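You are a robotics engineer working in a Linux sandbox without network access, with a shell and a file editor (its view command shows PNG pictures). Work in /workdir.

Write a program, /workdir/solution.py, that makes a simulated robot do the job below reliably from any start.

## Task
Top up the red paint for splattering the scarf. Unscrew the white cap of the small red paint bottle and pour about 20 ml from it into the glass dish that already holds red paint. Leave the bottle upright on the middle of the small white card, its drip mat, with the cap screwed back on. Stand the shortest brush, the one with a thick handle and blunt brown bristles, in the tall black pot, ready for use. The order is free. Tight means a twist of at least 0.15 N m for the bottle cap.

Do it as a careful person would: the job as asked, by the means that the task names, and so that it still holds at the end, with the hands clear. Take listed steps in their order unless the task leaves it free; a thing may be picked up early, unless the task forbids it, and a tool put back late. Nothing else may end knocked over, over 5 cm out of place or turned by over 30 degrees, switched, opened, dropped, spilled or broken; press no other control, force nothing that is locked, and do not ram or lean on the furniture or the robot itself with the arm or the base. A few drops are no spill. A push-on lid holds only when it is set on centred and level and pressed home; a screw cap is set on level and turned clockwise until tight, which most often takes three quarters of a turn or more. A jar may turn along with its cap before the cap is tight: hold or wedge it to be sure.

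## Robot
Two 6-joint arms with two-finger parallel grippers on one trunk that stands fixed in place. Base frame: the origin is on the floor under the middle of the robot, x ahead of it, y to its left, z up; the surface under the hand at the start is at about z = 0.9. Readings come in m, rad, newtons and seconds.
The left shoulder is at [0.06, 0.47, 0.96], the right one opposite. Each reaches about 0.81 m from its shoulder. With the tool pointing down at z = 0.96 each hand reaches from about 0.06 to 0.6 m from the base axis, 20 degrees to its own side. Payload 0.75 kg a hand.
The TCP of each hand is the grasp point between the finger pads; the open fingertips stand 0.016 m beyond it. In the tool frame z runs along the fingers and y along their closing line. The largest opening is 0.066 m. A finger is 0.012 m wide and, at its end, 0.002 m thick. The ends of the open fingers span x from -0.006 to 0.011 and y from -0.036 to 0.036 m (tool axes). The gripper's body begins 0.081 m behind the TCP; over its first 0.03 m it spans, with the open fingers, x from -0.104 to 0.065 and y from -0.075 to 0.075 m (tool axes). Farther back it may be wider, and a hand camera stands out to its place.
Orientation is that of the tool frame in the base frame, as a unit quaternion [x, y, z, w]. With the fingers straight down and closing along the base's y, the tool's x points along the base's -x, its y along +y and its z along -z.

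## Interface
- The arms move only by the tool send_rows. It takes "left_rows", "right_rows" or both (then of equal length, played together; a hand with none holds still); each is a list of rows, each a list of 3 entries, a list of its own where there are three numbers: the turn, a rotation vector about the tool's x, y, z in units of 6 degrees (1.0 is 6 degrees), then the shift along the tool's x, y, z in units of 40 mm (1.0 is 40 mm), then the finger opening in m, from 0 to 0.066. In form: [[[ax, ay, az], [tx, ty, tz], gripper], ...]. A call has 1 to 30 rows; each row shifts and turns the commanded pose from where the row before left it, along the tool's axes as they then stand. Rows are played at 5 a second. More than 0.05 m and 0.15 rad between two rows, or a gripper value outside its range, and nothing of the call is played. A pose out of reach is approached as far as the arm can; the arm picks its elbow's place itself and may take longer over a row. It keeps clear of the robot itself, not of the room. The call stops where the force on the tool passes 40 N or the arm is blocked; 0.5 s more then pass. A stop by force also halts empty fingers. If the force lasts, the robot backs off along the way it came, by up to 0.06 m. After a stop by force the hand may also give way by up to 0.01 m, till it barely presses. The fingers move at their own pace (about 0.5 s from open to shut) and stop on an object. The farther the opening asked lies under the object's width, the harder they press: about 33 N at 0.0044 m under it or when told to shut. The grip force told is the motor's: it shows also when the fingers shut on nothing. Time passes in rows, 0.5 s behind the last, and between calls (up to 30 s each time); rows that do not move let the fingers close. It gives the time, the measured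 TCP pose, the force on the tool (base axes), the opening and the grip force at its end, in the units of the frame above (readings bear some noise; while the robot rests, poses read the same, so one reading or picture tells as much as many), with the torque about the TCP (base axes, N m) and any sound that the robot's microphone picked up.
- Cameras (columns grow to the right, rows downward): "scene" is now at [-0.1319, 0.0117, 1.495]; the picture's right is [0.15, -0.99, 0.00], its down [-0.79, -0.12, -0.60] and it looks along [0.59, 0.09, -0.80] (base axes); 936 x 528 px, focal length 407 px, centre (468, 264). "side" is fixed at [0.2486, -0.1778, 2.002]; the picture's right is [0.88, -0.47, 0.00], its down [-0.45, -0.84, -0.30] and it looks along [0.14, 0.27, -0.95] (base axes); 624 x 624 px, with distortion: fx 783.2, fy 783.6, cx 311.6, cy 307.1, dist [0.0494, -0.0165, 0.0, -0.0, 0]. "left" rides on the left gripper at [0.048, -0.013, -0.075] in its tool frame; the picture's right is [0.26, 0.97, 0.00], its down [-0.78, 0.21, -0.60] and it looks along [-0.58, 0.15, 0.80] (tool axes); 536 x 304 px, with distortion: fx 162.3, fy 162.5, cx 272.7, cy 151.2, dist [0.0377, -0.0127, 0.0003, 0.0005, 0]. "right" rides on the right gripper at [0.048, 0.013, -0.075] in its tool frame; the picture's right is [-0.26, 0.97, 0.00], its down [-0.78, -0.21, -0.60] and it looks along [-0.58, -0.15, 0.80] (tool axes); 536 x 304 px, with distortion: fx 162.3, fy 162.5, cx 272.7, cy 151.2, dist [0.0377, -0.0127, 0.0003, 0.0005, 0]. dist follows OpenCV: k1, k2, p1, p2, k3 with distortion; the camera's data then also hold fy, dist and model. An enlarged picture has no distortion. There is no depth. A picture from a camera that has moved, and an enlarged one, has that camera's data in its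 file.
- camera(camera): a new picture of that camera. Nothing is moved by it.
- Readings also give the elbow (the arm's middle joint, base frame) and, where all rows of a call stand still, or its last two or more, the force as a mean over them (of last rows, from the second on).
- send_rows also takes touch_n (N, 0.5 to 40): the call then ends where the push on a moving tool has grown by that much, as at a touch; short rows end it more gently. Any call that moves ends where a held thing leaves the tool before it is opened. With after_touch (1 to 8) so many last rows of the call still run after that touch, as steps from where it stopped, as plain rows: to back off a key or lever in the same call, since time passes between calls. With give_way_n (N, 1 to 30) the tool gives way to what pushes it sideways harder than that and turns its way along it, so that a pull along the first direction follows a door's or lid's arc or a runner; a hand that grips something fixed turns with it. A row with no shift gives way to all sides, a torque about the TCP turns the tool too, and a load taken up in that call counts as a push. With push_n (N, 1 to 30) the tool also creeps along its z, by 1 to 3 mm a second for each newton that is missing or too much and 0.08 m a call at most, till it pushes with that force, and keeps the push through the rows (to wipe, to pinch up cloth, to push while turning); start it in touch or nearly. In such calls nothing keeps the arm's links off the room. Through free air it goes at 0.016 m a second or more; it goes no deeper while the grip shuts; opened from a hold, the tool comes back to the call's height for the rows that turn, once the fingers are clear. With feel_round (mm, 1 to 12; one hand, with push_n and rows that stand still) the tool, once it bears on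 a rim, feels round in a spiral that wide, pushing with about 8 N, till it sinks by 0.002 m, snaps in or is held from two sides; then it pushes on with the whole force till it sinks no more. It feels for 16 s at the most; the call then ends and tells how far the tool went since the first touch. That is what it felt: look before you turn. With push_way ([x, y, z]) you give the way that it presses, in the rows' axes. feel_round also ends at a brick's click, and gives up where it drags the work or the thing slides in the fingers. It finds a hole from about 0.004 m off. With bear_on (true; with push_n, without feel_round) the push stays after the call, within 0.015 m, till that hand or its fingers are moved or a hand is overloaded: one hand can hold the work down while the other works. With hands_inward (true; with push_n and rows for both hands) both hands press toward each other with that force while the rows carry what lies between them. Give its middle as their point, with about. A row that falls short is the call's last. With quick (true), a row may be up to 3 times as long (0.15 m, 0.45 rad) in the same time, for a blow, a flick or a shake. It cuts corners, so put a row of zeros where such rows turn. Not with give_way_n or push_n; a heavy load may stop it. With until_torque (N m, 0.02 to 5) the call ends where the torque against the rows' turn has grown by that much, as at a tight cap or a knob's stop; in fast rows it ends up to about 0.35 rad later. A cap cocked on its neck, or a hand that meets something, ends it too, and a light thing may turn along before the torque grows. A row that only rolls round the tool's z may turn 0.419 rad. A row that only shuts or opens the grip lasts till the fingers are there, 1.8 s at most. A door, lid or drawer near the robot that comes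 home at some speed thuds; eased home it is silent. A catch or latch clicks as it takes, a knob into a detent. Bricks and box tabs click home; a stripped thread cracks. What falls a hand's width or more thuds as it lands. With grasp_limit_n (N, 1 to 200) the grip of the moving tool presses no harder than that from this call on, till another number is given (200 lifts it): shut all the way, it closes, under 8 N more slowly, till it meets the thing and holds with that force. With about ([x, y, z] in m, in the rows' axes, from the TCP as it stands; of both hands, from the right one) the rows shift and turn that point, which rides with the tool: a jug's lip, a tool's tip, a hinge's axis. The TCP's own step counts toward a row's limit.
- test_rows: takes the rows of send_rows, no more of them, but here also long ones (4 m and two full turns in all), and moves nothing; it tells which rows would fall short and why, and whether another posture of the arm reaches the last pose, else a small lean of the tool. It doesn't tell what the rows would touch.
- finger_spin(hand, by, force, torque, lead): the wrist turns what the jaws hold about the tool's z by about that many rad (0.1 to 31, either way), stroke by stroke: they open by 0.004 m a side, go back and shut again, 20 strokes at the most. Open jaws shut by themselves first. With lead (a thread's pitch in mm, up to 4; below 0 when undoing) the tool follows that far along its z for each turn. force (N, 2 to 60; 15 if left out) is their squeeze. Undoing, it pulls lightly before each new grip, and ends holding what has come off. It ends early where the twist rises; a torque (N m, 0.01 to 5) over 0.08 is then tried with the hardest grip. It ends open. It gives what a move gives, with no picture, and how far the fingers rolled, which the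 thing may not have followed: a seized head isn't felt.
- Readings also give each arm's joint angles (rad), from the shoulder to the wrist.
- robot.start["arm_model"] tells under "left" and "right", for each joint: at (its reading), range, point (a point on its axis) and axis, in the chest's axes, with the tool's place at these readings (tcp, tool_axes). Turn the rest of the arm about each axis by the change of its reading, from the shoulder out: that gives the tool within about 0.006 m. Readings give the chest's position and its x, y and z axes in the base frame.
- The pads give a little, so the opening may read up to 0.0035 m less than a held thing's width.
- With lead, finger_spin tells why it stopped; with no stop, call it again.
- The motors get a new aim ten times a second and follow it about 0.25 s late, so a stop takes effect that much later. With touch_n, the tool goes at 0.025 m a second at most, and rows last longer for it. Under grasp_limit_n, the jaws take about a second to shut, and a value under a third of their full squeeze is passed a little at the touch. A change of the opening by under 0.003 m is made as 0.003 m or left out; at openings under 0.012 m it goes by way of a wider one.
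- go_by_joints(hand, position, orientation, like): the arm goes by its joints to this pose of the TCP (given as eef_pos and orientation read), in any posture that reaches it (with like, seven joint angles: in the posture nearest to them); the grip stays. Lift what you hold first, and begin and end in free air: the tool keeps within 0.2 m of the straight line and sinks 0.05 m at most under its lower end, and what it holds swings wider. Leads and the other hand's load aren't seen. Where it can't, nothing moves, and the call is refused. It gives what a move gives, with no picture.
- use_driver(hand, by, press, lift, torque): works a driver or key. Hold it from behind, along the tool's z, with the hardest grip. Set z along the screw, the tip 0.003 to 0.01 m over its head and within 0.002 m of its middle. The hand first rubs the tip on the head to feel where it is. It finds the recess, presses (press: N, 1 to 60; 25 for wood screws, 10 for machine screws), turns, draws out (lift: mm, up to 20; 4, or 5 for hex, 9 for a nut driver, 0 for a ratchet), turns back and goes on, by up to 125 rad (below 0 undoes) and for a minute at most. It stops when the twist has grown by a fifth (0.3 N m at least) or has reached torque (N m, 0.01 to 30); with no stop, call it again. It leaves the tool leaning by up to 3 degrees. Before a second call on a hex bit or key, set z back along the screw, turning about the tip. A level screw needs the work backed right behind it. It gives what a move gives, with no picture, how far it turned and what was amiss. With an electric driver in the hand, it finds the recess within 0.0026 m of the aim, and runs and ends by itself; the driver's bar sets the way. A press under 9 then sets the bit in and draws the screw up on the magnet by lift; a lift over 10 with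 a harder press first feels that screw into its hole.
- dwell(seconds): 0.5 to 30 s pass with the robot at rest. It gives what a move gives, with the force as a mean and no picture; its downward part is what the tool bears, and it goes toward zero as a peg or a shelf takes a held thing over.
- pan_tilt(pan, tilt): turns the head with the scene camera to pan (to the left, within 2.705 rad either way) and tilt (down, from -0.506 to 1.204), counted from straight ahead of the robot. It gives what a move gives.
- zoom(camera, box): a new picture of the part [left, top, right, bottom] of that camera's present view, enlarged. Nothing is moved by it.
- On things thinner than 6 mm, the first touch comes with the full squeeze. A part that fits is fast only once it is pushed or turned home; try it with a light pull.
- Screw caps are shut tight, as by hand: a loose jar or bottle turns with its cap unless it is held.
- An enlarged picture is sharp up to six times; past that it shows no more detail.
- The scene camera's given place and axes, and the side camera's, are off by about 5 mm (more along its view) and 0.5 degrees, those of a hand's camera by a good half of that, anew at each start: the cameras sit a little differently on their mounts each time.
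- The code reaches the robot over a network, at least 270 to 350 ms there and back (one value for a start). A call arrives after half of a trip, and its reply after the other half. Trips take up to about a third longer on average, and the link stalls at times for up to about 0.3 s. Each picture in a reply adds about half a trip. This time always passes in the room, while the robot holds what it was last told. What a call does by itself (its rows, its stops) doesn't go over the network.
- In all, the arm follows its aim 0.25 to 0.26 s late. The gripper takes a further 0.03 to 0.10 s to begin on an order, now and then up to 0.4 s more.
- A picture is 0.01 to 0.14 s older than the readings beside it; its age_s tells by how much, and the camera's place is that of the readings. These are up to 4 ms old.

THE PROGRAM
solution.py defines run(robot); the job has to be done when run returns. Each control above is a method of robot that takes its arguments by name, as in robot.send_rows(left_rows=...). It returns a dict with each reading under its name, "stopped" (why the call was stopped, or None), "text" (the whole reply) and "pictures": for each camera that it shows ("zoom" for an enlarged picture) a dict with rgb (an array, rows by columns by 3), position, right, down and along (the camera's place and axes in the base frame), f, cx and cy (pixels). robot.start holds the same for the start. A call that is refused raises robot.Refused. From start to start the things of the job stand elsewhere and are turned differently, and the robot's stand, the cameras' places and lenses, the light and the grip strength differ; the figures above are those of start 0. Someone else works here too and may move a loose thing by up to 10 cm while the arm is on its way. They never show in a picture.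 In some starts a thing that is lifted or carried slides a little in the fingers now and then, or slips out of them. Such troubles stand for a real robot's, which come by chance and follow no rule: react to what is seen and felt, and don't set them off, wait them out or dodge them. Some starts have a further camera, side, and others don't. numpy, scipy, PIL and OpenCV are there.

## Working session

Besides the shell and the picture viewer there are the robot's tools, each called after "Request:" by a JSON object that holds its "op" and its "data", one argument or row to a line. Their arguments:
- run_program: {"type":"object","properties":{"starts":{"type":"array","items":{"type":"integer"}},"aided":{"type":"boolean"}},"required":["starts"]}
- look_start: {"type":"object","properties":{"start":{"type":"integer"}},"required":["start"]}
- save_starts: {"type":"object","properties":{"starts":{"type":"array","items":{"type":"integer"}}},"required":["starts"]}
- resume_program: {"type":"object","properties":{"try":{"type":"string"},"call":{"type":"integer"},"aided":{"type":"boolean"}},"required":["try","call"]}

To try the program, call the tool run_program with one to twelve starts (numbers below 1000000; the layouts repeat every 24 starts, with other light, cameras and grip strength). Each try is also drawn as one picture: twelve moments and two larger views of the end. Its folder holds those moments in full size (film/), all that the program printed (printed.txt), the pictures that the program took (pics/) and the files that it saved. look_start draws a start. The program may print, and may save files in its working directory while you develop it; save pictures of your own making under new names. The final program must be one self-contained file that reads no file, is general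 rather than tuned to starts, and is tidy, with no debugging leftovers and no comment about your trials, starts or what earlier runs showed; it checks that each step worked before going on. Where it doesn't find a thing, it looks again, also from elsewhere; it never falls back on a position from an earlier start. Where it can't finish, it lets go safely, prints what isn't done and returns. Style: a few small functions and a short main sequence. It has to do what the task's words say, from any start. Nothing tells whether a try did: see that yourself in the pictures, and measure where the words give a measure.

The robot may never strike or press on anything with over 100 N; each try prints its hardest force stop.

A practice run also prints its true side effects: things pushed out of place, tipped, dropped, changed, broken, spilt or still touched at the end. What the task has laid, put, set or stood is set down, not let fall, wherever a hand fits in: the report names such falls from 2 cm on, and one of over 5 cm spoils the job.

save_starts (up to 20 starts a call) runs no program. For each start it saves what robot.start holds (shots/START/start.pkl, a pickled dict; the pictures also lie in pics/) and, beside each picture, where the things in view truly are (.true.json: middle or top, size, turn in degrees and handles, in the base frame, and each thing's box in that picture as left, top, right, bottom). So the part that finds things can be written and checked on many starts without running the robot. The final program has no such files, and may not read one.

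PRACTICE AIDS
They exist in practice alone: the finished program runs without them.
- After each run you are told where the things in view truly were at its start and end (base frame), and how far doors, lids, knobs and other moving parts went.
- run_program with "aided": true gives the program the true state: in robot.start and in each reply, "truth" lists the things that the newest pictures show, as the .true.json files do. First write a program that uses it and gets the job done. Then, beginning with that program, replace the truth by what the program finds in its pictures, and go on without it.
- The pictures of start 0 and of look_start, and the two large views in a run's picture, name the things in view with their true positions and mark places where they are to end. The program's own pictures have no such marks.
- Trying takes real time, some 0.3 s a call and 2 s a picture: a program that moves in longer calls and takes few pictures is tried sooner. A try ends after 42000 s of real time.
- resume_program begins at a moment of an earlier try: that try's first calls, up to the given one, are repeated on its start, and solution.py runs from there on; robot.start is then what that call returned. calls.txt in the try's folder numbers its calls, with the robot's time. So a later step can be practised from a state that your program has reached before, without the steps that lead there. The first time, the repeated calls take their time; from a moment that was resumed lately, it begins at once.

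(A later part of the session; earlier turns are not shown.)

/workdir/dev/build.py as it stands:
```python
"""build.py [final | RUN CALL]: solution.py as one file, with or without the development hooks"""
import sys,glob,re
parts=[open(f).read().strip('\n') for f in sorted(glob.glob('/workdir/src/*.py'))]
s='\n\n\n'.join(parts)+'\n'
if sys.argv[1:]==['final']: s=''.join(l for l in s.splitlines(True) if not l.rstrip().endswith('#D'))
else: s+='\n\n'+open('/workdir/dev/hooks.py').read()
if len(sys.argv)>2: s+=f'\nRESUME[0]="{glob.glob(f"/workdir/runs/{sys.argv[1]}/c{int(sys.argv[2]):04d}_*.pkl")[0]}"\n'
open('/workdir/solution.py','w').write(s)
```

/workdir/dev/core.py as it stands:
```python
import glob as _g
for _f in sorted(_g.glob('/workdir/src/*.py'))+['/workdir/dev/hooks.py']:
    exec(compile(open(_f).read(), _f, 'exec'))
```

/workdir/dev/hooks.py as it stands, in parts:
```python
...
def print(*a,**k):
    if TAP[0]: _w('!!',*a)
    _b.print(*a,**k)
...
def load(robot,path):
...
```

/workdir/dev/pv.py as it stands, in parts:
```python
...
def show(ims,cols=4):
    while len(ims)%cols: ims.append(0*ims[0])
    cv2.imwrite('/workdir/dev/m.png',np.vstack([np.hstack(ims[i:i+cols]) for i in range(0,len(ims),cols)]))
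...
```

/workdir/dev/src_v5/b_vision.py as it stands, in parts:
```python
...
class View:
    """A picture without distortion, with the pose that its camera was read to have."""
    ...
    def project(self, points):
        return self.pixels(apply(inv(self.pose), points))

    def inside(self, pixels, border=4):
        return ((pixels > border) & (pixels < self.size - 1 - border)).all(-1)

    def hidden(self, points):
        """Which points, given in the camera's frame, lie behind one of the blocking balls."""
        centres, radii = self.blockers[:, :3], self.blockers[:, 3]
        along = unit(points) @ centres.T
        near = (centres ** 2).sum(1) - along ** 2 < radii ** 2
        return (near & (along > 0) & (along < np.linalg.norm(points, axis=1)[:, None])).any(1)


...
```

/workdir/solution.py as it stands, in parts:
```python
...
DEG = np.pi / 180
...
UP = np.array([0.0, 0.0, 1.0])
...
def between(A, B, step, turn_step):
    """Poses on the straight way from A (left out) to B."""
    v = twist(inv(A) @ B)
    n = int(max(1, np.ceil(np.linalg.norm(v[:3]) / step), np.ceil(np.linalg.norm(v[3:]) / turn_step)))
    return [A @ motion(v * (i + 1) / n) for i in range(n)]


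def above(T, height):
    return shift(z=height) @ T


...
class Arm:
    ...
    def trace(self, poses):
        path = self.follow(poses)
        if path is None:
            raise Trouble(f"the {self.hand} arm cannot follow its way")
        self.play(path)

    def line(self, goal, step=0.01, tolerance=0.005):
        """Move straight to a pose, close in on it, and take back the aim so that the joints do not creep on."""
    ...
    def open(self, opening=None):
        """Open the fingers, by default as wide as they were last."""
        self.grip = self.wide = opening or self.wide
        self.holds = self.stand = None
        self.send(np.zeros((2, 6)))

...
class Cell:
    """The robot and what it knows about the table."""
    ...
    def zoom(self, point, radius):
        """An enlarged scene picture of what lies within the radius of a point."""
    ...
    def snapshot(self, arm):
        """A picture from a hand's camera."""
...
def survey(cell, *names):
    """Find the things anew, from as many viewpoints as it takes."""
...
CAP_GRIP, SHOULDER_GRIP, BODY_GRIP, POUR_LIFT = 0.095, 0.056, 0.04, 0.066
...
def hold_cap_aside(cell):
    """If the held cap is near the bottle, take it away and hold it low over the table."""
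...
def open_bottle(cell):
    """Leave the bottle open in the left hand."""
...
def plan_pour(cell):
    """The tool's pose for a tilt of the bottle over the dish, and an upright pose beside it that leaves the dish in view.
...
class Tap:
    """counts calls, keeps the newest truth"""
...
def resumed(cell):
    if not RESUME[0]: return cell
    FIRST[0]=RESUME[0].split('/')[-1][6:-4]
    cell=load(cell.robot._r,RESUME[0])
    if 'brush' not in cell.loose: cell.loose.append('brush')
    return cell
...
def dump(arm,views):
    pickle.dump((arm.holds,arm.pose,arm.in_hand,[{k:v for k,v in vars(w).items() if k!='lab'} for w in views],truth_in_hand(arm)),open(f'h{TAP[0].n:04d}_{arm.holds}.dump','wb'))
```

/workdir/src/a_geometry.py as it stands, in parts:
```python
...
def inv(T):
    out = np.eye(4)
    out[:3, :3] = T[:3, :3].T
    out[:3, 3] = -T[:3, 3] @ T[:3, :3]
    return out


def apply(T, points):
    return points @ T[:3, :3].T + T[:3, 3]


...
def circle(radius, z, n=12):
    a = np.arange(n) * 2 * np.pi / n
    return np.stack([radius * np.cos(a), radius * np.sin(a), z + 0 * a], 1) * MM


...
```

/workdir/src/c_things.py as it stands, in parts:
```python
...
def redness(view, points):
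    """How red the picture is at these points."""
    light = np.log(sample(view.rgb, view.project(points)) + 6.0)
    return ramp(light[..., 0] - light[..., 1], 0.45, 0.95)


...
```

```bash
cd /workdir; cat > dev/exp_dish.py <<'E'


def run(robot):
    cell=resumed(Cell(Tap(robot))); arm=cell.left
    open_bottle(cell); hold_cap_aside(cell)
    arm.line(above(arm.stand, POUR_LIFT), 0.015, 0.01)
    survey(cell, "dish")
    tilted, aside = plan_pour(cell)
    arm.line(aside, 0.015, 0.01)
    out=[]
    arm.trace(between(arm.pose, tilted(0), 0.015, 0.06) + [tilted(a) for a in np.linspace(5, 25, 5) * DEG])
    for t in (35,45,55,65):
        arm.trace([tilted((t-5)*DEG),tilted(t*DEG)])
        v=cell.snapshot(arm); z=cell.zoom(cell.places["dish"][:3, 3] + UP * 0.02, 0.08)
        out.append((t,{k:w for k,w in vars(v).items()},{k:w for k,w in vars(z).items()},arm.thing,cell.places['dish']))
    pickle.dump(out,open('dish.dump','wb'))
E
python dev/build.py 040_start39 253; cat dev/exp_dish.py >> solution.py; awk '/c0475_place/,0' runs/040_start33/log.txt | cut -c1-260 | head -40
```

```text
== c0475_place_bottle call 475 t 862.0
[478] search table edge 0.9656 [ 0.337 -0.222]
[484] search card 0.5461 [ 0.507 -0.141]
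[486] search pot 0.7725 [ 0.581 -0.345]
[487] search dish 0.855 [0.567 0.048]
[488] search bottle 0.8945 [ 0.378 -0.103]
[488] on card 134.7
[493] look bottle [[[ 0.244 -0.102] 0.9381]]
[498] line right [ 0.866 -0.46   0.032]
[500] look bottle [[[-0.246 -0.152] 0.9175]]
[505] line right [ 0.065  0.453 -0.285]
[506] grasp bottle right 0.0291 31.2
[508] line right [ 0.6 -0.7 -3.8]
[511] held bottle [ 0.2  0.8 -1.2  6.7 -9.3 -3.1] 0.9296 [true [17.4  0.5 41.6] 1]
[515] held bottle [-0.125 -0.251  0.689  0.674 -0.087 -0.336] 0.9079 [true [16.1  1.2 41.4] 0]
[517] line right [ 1.2  0.1 -3. ]
[529] sink right 9.864 [-0.183 -0.423  0.828] n=10 (-0.7 -0.3 7.5) (-0.2 -0.0 5.8) (-0.2 0.1 4.8) (0.1 0.2 3.5) (-0.1 0.1 2.4) (-0.0 0.3 2.4) (0.3 0.6 2.3)
[532] line right [-0.4 -2.6 -0.4]
[537] search table edge 0.9661 [ 0.337 -0.214]
[539] search card 0.7149 [ 0.523 -0.141]
[541] search pot 0.7731 [ 0.581 -0.345]
[542] search dish 0.8783 [0.567 0.048]
[543] search bottle 0.8753 [ 0.505 -0.141]
[543] on card 18.16
!! place_bottle: the bottle is not on the middle of the card
== c0545_place_bottle call 545 t 957.7
[550] search table edge 0.9583 [ 0.337 -0.194]
[552] search card 0.7126 [ 0.523 -0.141]
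[554] search pot 0.7718 [ 0.581 -0.345]
[555] search dish 0.8792 [0.567 0.048]
[556] search bottle 0.875 [ 0.505 -0.141]
[556] on card 18.16
[561] look bottle [[[-0.348 -0.231] 0.8969]]
[563] line right [ 1.1  1.5 -0.7]
[565] look bottle [[[-0.083 -0.039] 0.8438]]
[572] line right [-1.1 -0.4 -1.8]
[573] grasp bottle right 0.0291 31.3
[575] line right [-0.3 -1.3 -2.1]
[578] held bottle [ 0.6  0.7 -0.1  4.9 -4.  -2.3] 0.8699 [true [16.   1.3 40.9] 1]
[582] held bottle [-0.2 -0.  -0.6  1.9 -3.8 -0.9] 0.9028 [true [14.8  1.1 40.4] 0]
```

Request:
{"op": "resume_program", "data": {
  "try": "040_start39",
  "call": 253,
  "aided": true
}}

```text
start 39: the program ran to its end; ended at 541 s after 29 calls; force stops 0; side effects: red bottle tipped; red bottle is still touched; red bottle/cap is still touched; picture: runs/041_start39/film.png
truly, at the start (base frame, m): paint bottle middle [0.501, -0.1, 0.948], turned -90.0 degrees; red paint dish middle [0.381, 0.074, 0.918], turned 17.0 degrees; blank gift card middle [0.425, -0.09, 0.9], turned 0.0 degrees; stencil brush middle [0.384, -0.288, 0.907], turned 94.0 degrees; brush pot middle [0.514, -0.197, 0.962], turned 83.0 degrees; bottle cap middle [0.502, -0.1, 0.988], turned -90.0 degrees
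truly, at the end (base frame, m): paint bottle middle [0.363, 0.123, 0.969], turned -8.0 degrees; red paint dish middle [0.381, 0.074, 0.918], turned 17.0 degrees; blank gift card middle [0.425, -0.09, 0.9], turned 0.0 degrees; stencil brush middle [0.523, -0.192, 0.978], turned 31.0 degrees; brush pot middle [0.514, -0.197, 0.962], turned 83.0 degrees; bottle cap middle [0.339, -0.434, 0.921], turned -134.0 degrees; test sheet middle [0.66, 0.26, 0.9], its own corners [[0.56, 0.412, 0.9], [0.55, 0.115, 0.9], [0.76, 0.108, 0.9], [0.77, 0.404, 0.902]], 100% lying open; water glass middle [0.674, 0.005, 0.98], turned -90.0 degrees; yellow paint dish middle [0.631, -0.262, 0.918], turned 70.0 degrees; black paint dish middle [0.712, -0.275, 0.918], turned 30.0 degrees; medium bottle middle [0.756, -0.003, 0.968], turned -120.0 degrees; bottle cap middle [0.756, -0.003, 1.026], turned -120.0 degrees; bottle cap middle [0.762, -0.071, 0.988], turned -70.0 degrees; paint bottle middle [0.762, -0.071, 0.947], turned -70.0 degrees
```

```bash
cd /workdir/dev; cat > t37.py <<'E'
from pv import *
import sys
ims=[]
for run in sys.argv[1:]:
  for t,v,z,thing,dish in pickle.load(open(f'/workdir/runs/{run}/dish.dump','rb')):
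    V=View.__new__(View); vars(V).update(v); Z=View.__new__(View); vars(Z).update(z)
    im=V.rgb[...,::-1].copy()
    for p in V.project(apply(dish,np.vstack([circle(34.2,35.5,40),circle(30,1,30),circle(31,18,30)]))): cv2.circle(im,tuple(p.astype(int)),2,(0,255,0),-1)
    a=cv2.resize(im,(536,304),interpolation=cv2.INTER_AREA)
    im=Z.rgb[...,::-1].copy()
    for p in Z.project(apply(dish,circle(34.2,35.5,40))): cv2.circle(im,tuple(p.astype(int)),3,(0,255,0),-1)
    ims+=[a,cv2.resize(im,(536,304),interpolation=cv2.INTER_AREA)]
show(ims,2)
E
python t37.py 041_start39; cp m.png m1.png; ls ../runs/040_start33/fit_04[78]*; python - <<'E'
import cv2,glob,numpy as np
fs=sorted(glob.glob('/workdir/runs/040_start33/fit_04[78]*'))+sorted(glob.glob('/workdir/runs/040_start33/fit_0539*'))
ims=[cv2.putText(cv2.imread(f),f[-16:-4],(5,20),0,.6,(0,255,255),2) for f in fs]
while len(ims)%5: ims.append(0*ims[0])
cv2.imwrite('/workdir/dev/m.png',np.vstack([np.hstack(ims[i:i+5]) for i in range(0,len(ims),5)]))
E
```

```text
../runs/040_start33/fit_0477_116.jpg
../runs/040_start33/fit_0478_117.jpg
../runs/040_start33/fit_0479_118.jpg
../runs/040_start33/fit_0479_119.jpg
../runs/040_start33/fit_0480_120.jpg
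../runs/040_start33/fit_0481_121.jpg
../runs/040_start33/fit_0482_122.jpg
../runs/040_start33/fit_0482_123.jpg
../runs/040_start33/fit_0483_124.jpg
../runs/040_start33/fit_0484_125.jpg
../runs/040_start33/fit_0485_126.jpg
../runs/040_start33/fit_0486_127.jpg
../runs/040_start33/fit_0487_128.jpg
../runs/040_start33/fit_0488_129.jpg
```

View /workdir/dev/m1.png

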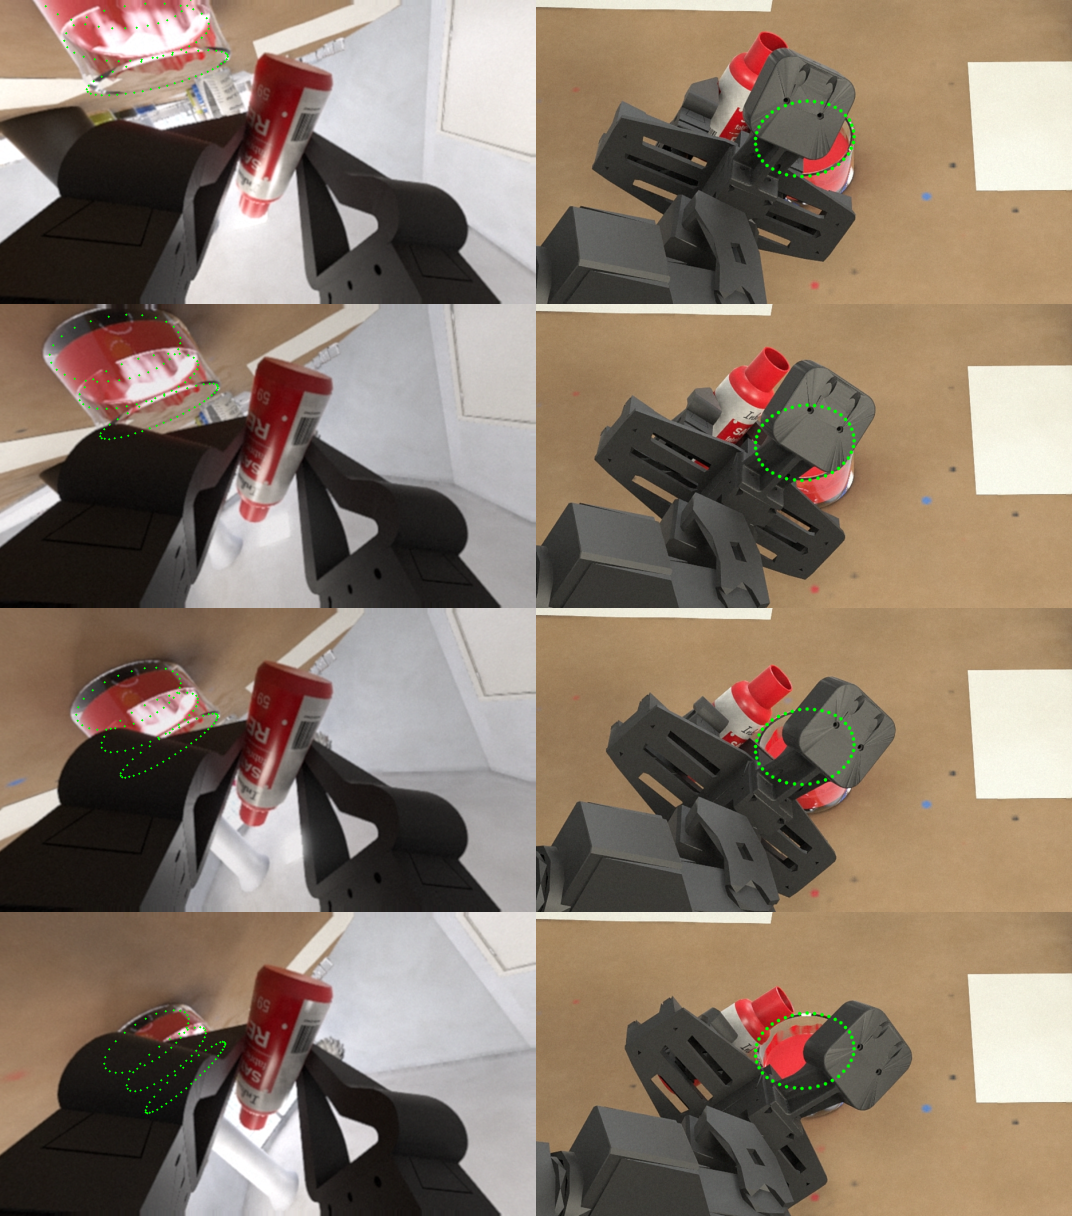

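View /workdir/dev/m.png

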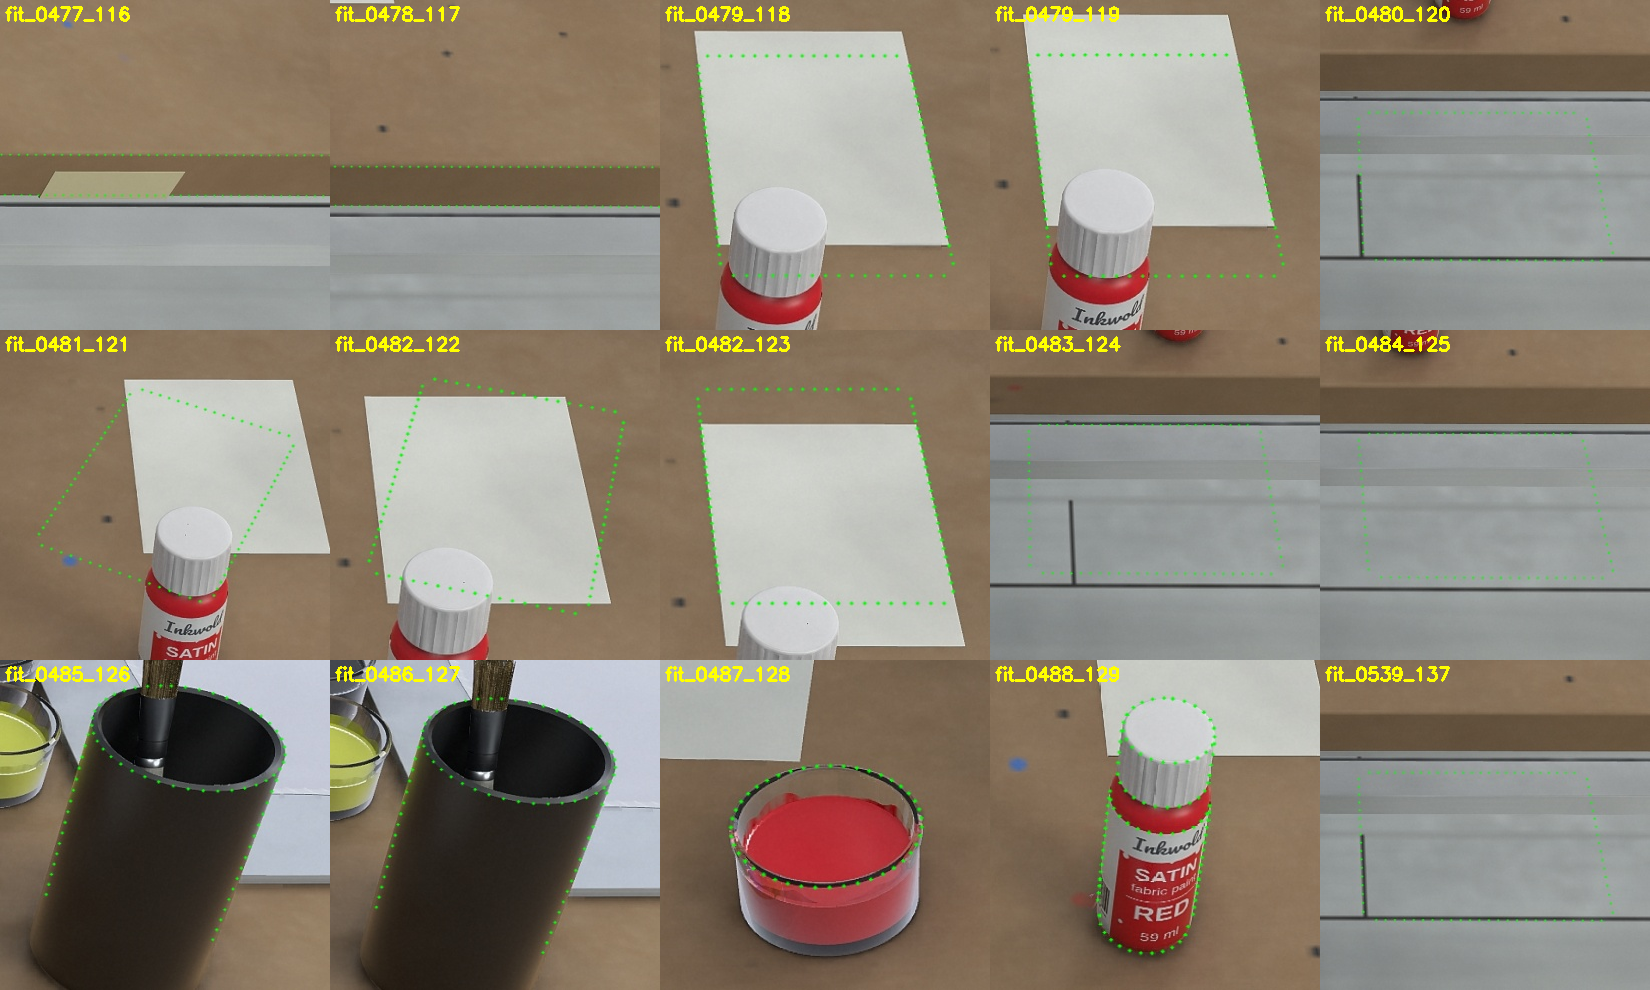

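```bash
cd /workdir/dev; cat > t38.py <<'E'
from pv import *
for t,v,z,thing,dish in pickle.load(open(f'/workdir/runs/041_start39/dish.dump','rb')):
    V=View.__new__(View); vars(V).update(v)
    for zs in ([18],[8],[6,12],[4,8]):
        paint=apply(dish,np.vstack([circle(r,h,12) for r in (12,24) for h in zs]))
        paint = paint[V.inside(V.project(paint)) & ~V.hidden(apply(inv(V.pose), paint))]
        print(t,zs,len(paint),len(paint) and redness(V,paint).mean())
E
python t38.py; cat off.py; grep -h "pair\|STOPPED\|sink right" ../runs/040_start3{3,4}/log.txt | cut -c1-170 | head -70
```

```text
35 [18] 24 0.03943030093015978
35 [8] 19 0.25867894129911806
35 [6, 12] 37 0.1773307472909682
35 [4, 8] 32 0.28268149169466805
45 [18] 24 0.0987249123373876
45 [8] 24 0.3876853635322819
45 [6, 12] 48 0.36064725093337885
45 [4, 8] 48 0.499559190381762
55 [18] 4 0.0
55 [8] 17 0.38229332049132503
55 [6, 12] 31 0.3554565134935903
55 [4, 8] 38 0.5032394284145724
65 [18] 0 0
65 [8] 0 0
65 [6, 12] 0 0
65 [4, 8] 0 0
"""offline cells from saved starts, with true places"""
from core import *
import json,glob
class Dummy:
    def __init__(s,n): s.start=pickle.load(open(f'/workdir/shots/{n}/start.pkl','rb'))
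def offline(n):
    r=Dummy(n); cell=Cell(r)
    things={}
    for f in glob.glob(f'/workdir/shots/{n}/pics/*.true.json'):
        for t in json.load(open(f))['things']: things.setdefault(t['name'],[]).append(t)
    card=things['blank gift card'][0]['centre']
    for k,v in NM.items():
        t=min(things[v],key=lambda t:np.hypot(t['centre'][0]-card[0],t['centre'][1]-card[1]))
        cell.places[k]=shift(*t['centre'][:2],TABLE)@turn(2,t['yaw']*DEG*(k in('brush','card')))
    cell.places['table edge']=shift(card[0]-.185,0,TABLE)
    bx,by=cell.places['bottle'][:2,3]
    cell.clutter=np.array([[bx+.173,by+.105,.045,1.07],[bx+.13,by-.162,.035,1.07],[bx+.21,by-.175,.035,1.07],[bx+.26,by+.03,.02,1.07]])
    for a in cell.arms:
        a.q=min(a.postures(tool_pose([0.25, -0.5 * SIGN[a.hand], 1.16], 0, np.pi / 2)), key=lambda q: abs(q[3])); a.read=links(a.hand,a.q)[2]
    v=View(r.start['pictures']['scene']); cell.camera=v
    return cell
[223] sink right 9.117 [ 0.457 -0.585  0.186] n=9 (0.2 0.3 17.0) (-0.3 -0.0 15.5) (-0.0 0.3 15.1) (-0.3 0.3 13.2) (-0.5 0.3 11.3) (-0.6 0.4 8.0) (1.1 -0.7 5.7)
[299] pair [0.665 0.8429] [ 1.   0.1 34.1] [-0.002  0.01   1.   ] [-0.009  0.009  1.   ] 0.905
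[402] pair [0.7707 0.8733] [ 0.7 -1.8 42.8] [-0.006  0.007  1.   ] [-0.001 -0.018  1.   ] 0.9036
[414] pair [0.6635 0.8874] [ 0.6  1.2 34.2] [-0.005  0.012  1.   ] [-0.    -0.002  1.   ] 0.9044
[419] sink right 0 [-0.498 -0.645  0.035] n=4 (0.5 1.0 6.2) (0.1 0.6 3.7) (-0.1 0.5 1.3) (-0.5 -0.3 -0.8)
[424] pair [0.6471 0.8766] [-1.  -0.7 23.3] [-0.001  0.009  1.   ] [0.011 0.007 1.   ] 0.9053
[432] sink right 1.347 [0.067 0.374 0.211] n=7 (-1.5 -1.4 10.3) (0.3 0.6 7.3) (-0.0 0.3 4.8) (-0.2 -0.3 2.0) (-0.3 -0.1 0.8) (-0.3 0.1 0.8) (-0.2 0.3 -0.6)
[437] pair [0.5657 0.8954] [-0.1  0.2  9.2] [-0.009  0.002  1.   ] [ 0.003 -0.004  1.   ] 0.9067
[440] sink right 0.9501 [-0.036  0.225  0.03 ] n=2 (-1.4 -0.9 1.4) (0.2 0.6 -0.2)
[445] pair [0.6562 0.8129] [-0.5  0.2  2.9] [0.008 0.005 1.   ] [0.004 0.002 1.   ] 0.9051
[458] send_rows STOPPED: stopped in row 23 (right hand): the torque grew by the amount asked; the commanded pose is now the measured one
[464] pair [0.6713 0.8333] [-0.493  0.135  0.516] [-0.014 -0.001  1.   ] [-0.002 -0.012  1.   ] 0.9035
[529] sink right 9.864 [-0.183 -0.423  0.828] n=10 (-0.7 -0.3 7.5) (-0.2 -0.0 5.8) (-0.2 0.1 4.8) (0.1 0.2 3.5) (-0.1 0.1 2.4) (-0.0 0.3 2.4) (0.3 0.6 2.3)
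[597] sink right 10.58 [-0.167 -0.573  0.102] n=11 (-0.3 -0.2 10.6) (0.2 0.2 10.3) (-0.6 0.1 5.9) (-0.2 0.6 5.0) (-0.0 0.5 2.4) (0.2 0.8 2.4) (0.1 0.7 2.4)
[202] sink right 10.02 [ 0.432 -0.763 -0.178] n=11 (-0.6 0.0 11.8) (-0.3 0.0 10.3) (0.1 0.8 8.7) (0.2 0.5 5.6) (0.1 0.2 2.9) (0.6 1.3 2.3) (0.6 1.4 2.3)
[273] pair [0.685 0.8531] [ 0.6 -0.1 32.3] [-0.014  0.005  1.   ] [-0.015 -0.023  1.   ] 0.9004
[444] pair [0.7352 0.8133] [ 0.7 -1.8 41.8] [-0.006  0.004  1.   ] [-0.006 -0.021  1.   ] 0.9005
[454] pair [0.7062 0.8523] [-0.5 -1.1 32. ] [-0.004  0.007  1.   ] [0.004 0.011 1.   ] 0.9
[459] sink right 0.7932 [ 0.143  0.293 -0.042] n=4 (-0.7 -0.9 3.6) (-0.1 -0.0 1.7) (0.1 0.4 1.6) (-0.1 0.4 -0.5)
[464] pair [0.6618 0.8816] [ 0.   0.4 24.3] [-0.018 -0.014  1.   ] [-0.     0.005  1.   ] 0.9001
[475] sink right 1.714 [-0.113 -0.032  0.07 ] n=10 (-0.4 0.1 4.1) (-0.3 0.4 4.0) (0.1 0.3 3.9) (0.0 0.2 2.5) (0.0 0.1 0.9) (0.0 0.1 0.4) (-0.2 -0.4 -2.1)
[480] pair [0.645 0.9128] [-0.4 -0.2  9. ] [-0.004 -0.014  1.   ] [-0.004  0.012  1.   ] 0.8997
[495] sink right 14.42 [ 0.1  1.2 -0.3] n=13 (-0.5 0.1 0.1) (-0.5 0.1 0.1) (-0.4 0.2 0.2) (-0.3 0.3 0.1) (-0.2 0.3 0.1) (-0.1 0.4 0.1) (0.0 0.5 0.3)
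[500] pair [0.5482 0.8028] [-0.6  0.2  4.6] [-0.014 -0.021  1.   ] [-0.022 -0.007  1.   ] 0.8982
[514] send_rows STOPPED: stopped in row 7 (right hand): the torque grew by the amount asked; the commanded pose is now the measured one
[520] pair [0.5876 0.8897] [ 0.064 -0.086 -0.455] [-0.016  0.023  1.   ] [-0.03   0.017  0.999] 0.8998
[581] sink right 11.34 [-0.251 -0.392  0.059] n=10 (-0.5 -0.6 6.5) (-0.3 0.2 6.8) (-0.1 0.2 5.7) (-0.2 0.0 2.8) (-0.0 0.6 2.7) (0.3 0.9 2.6) (0.4 1.1 2.6)
```

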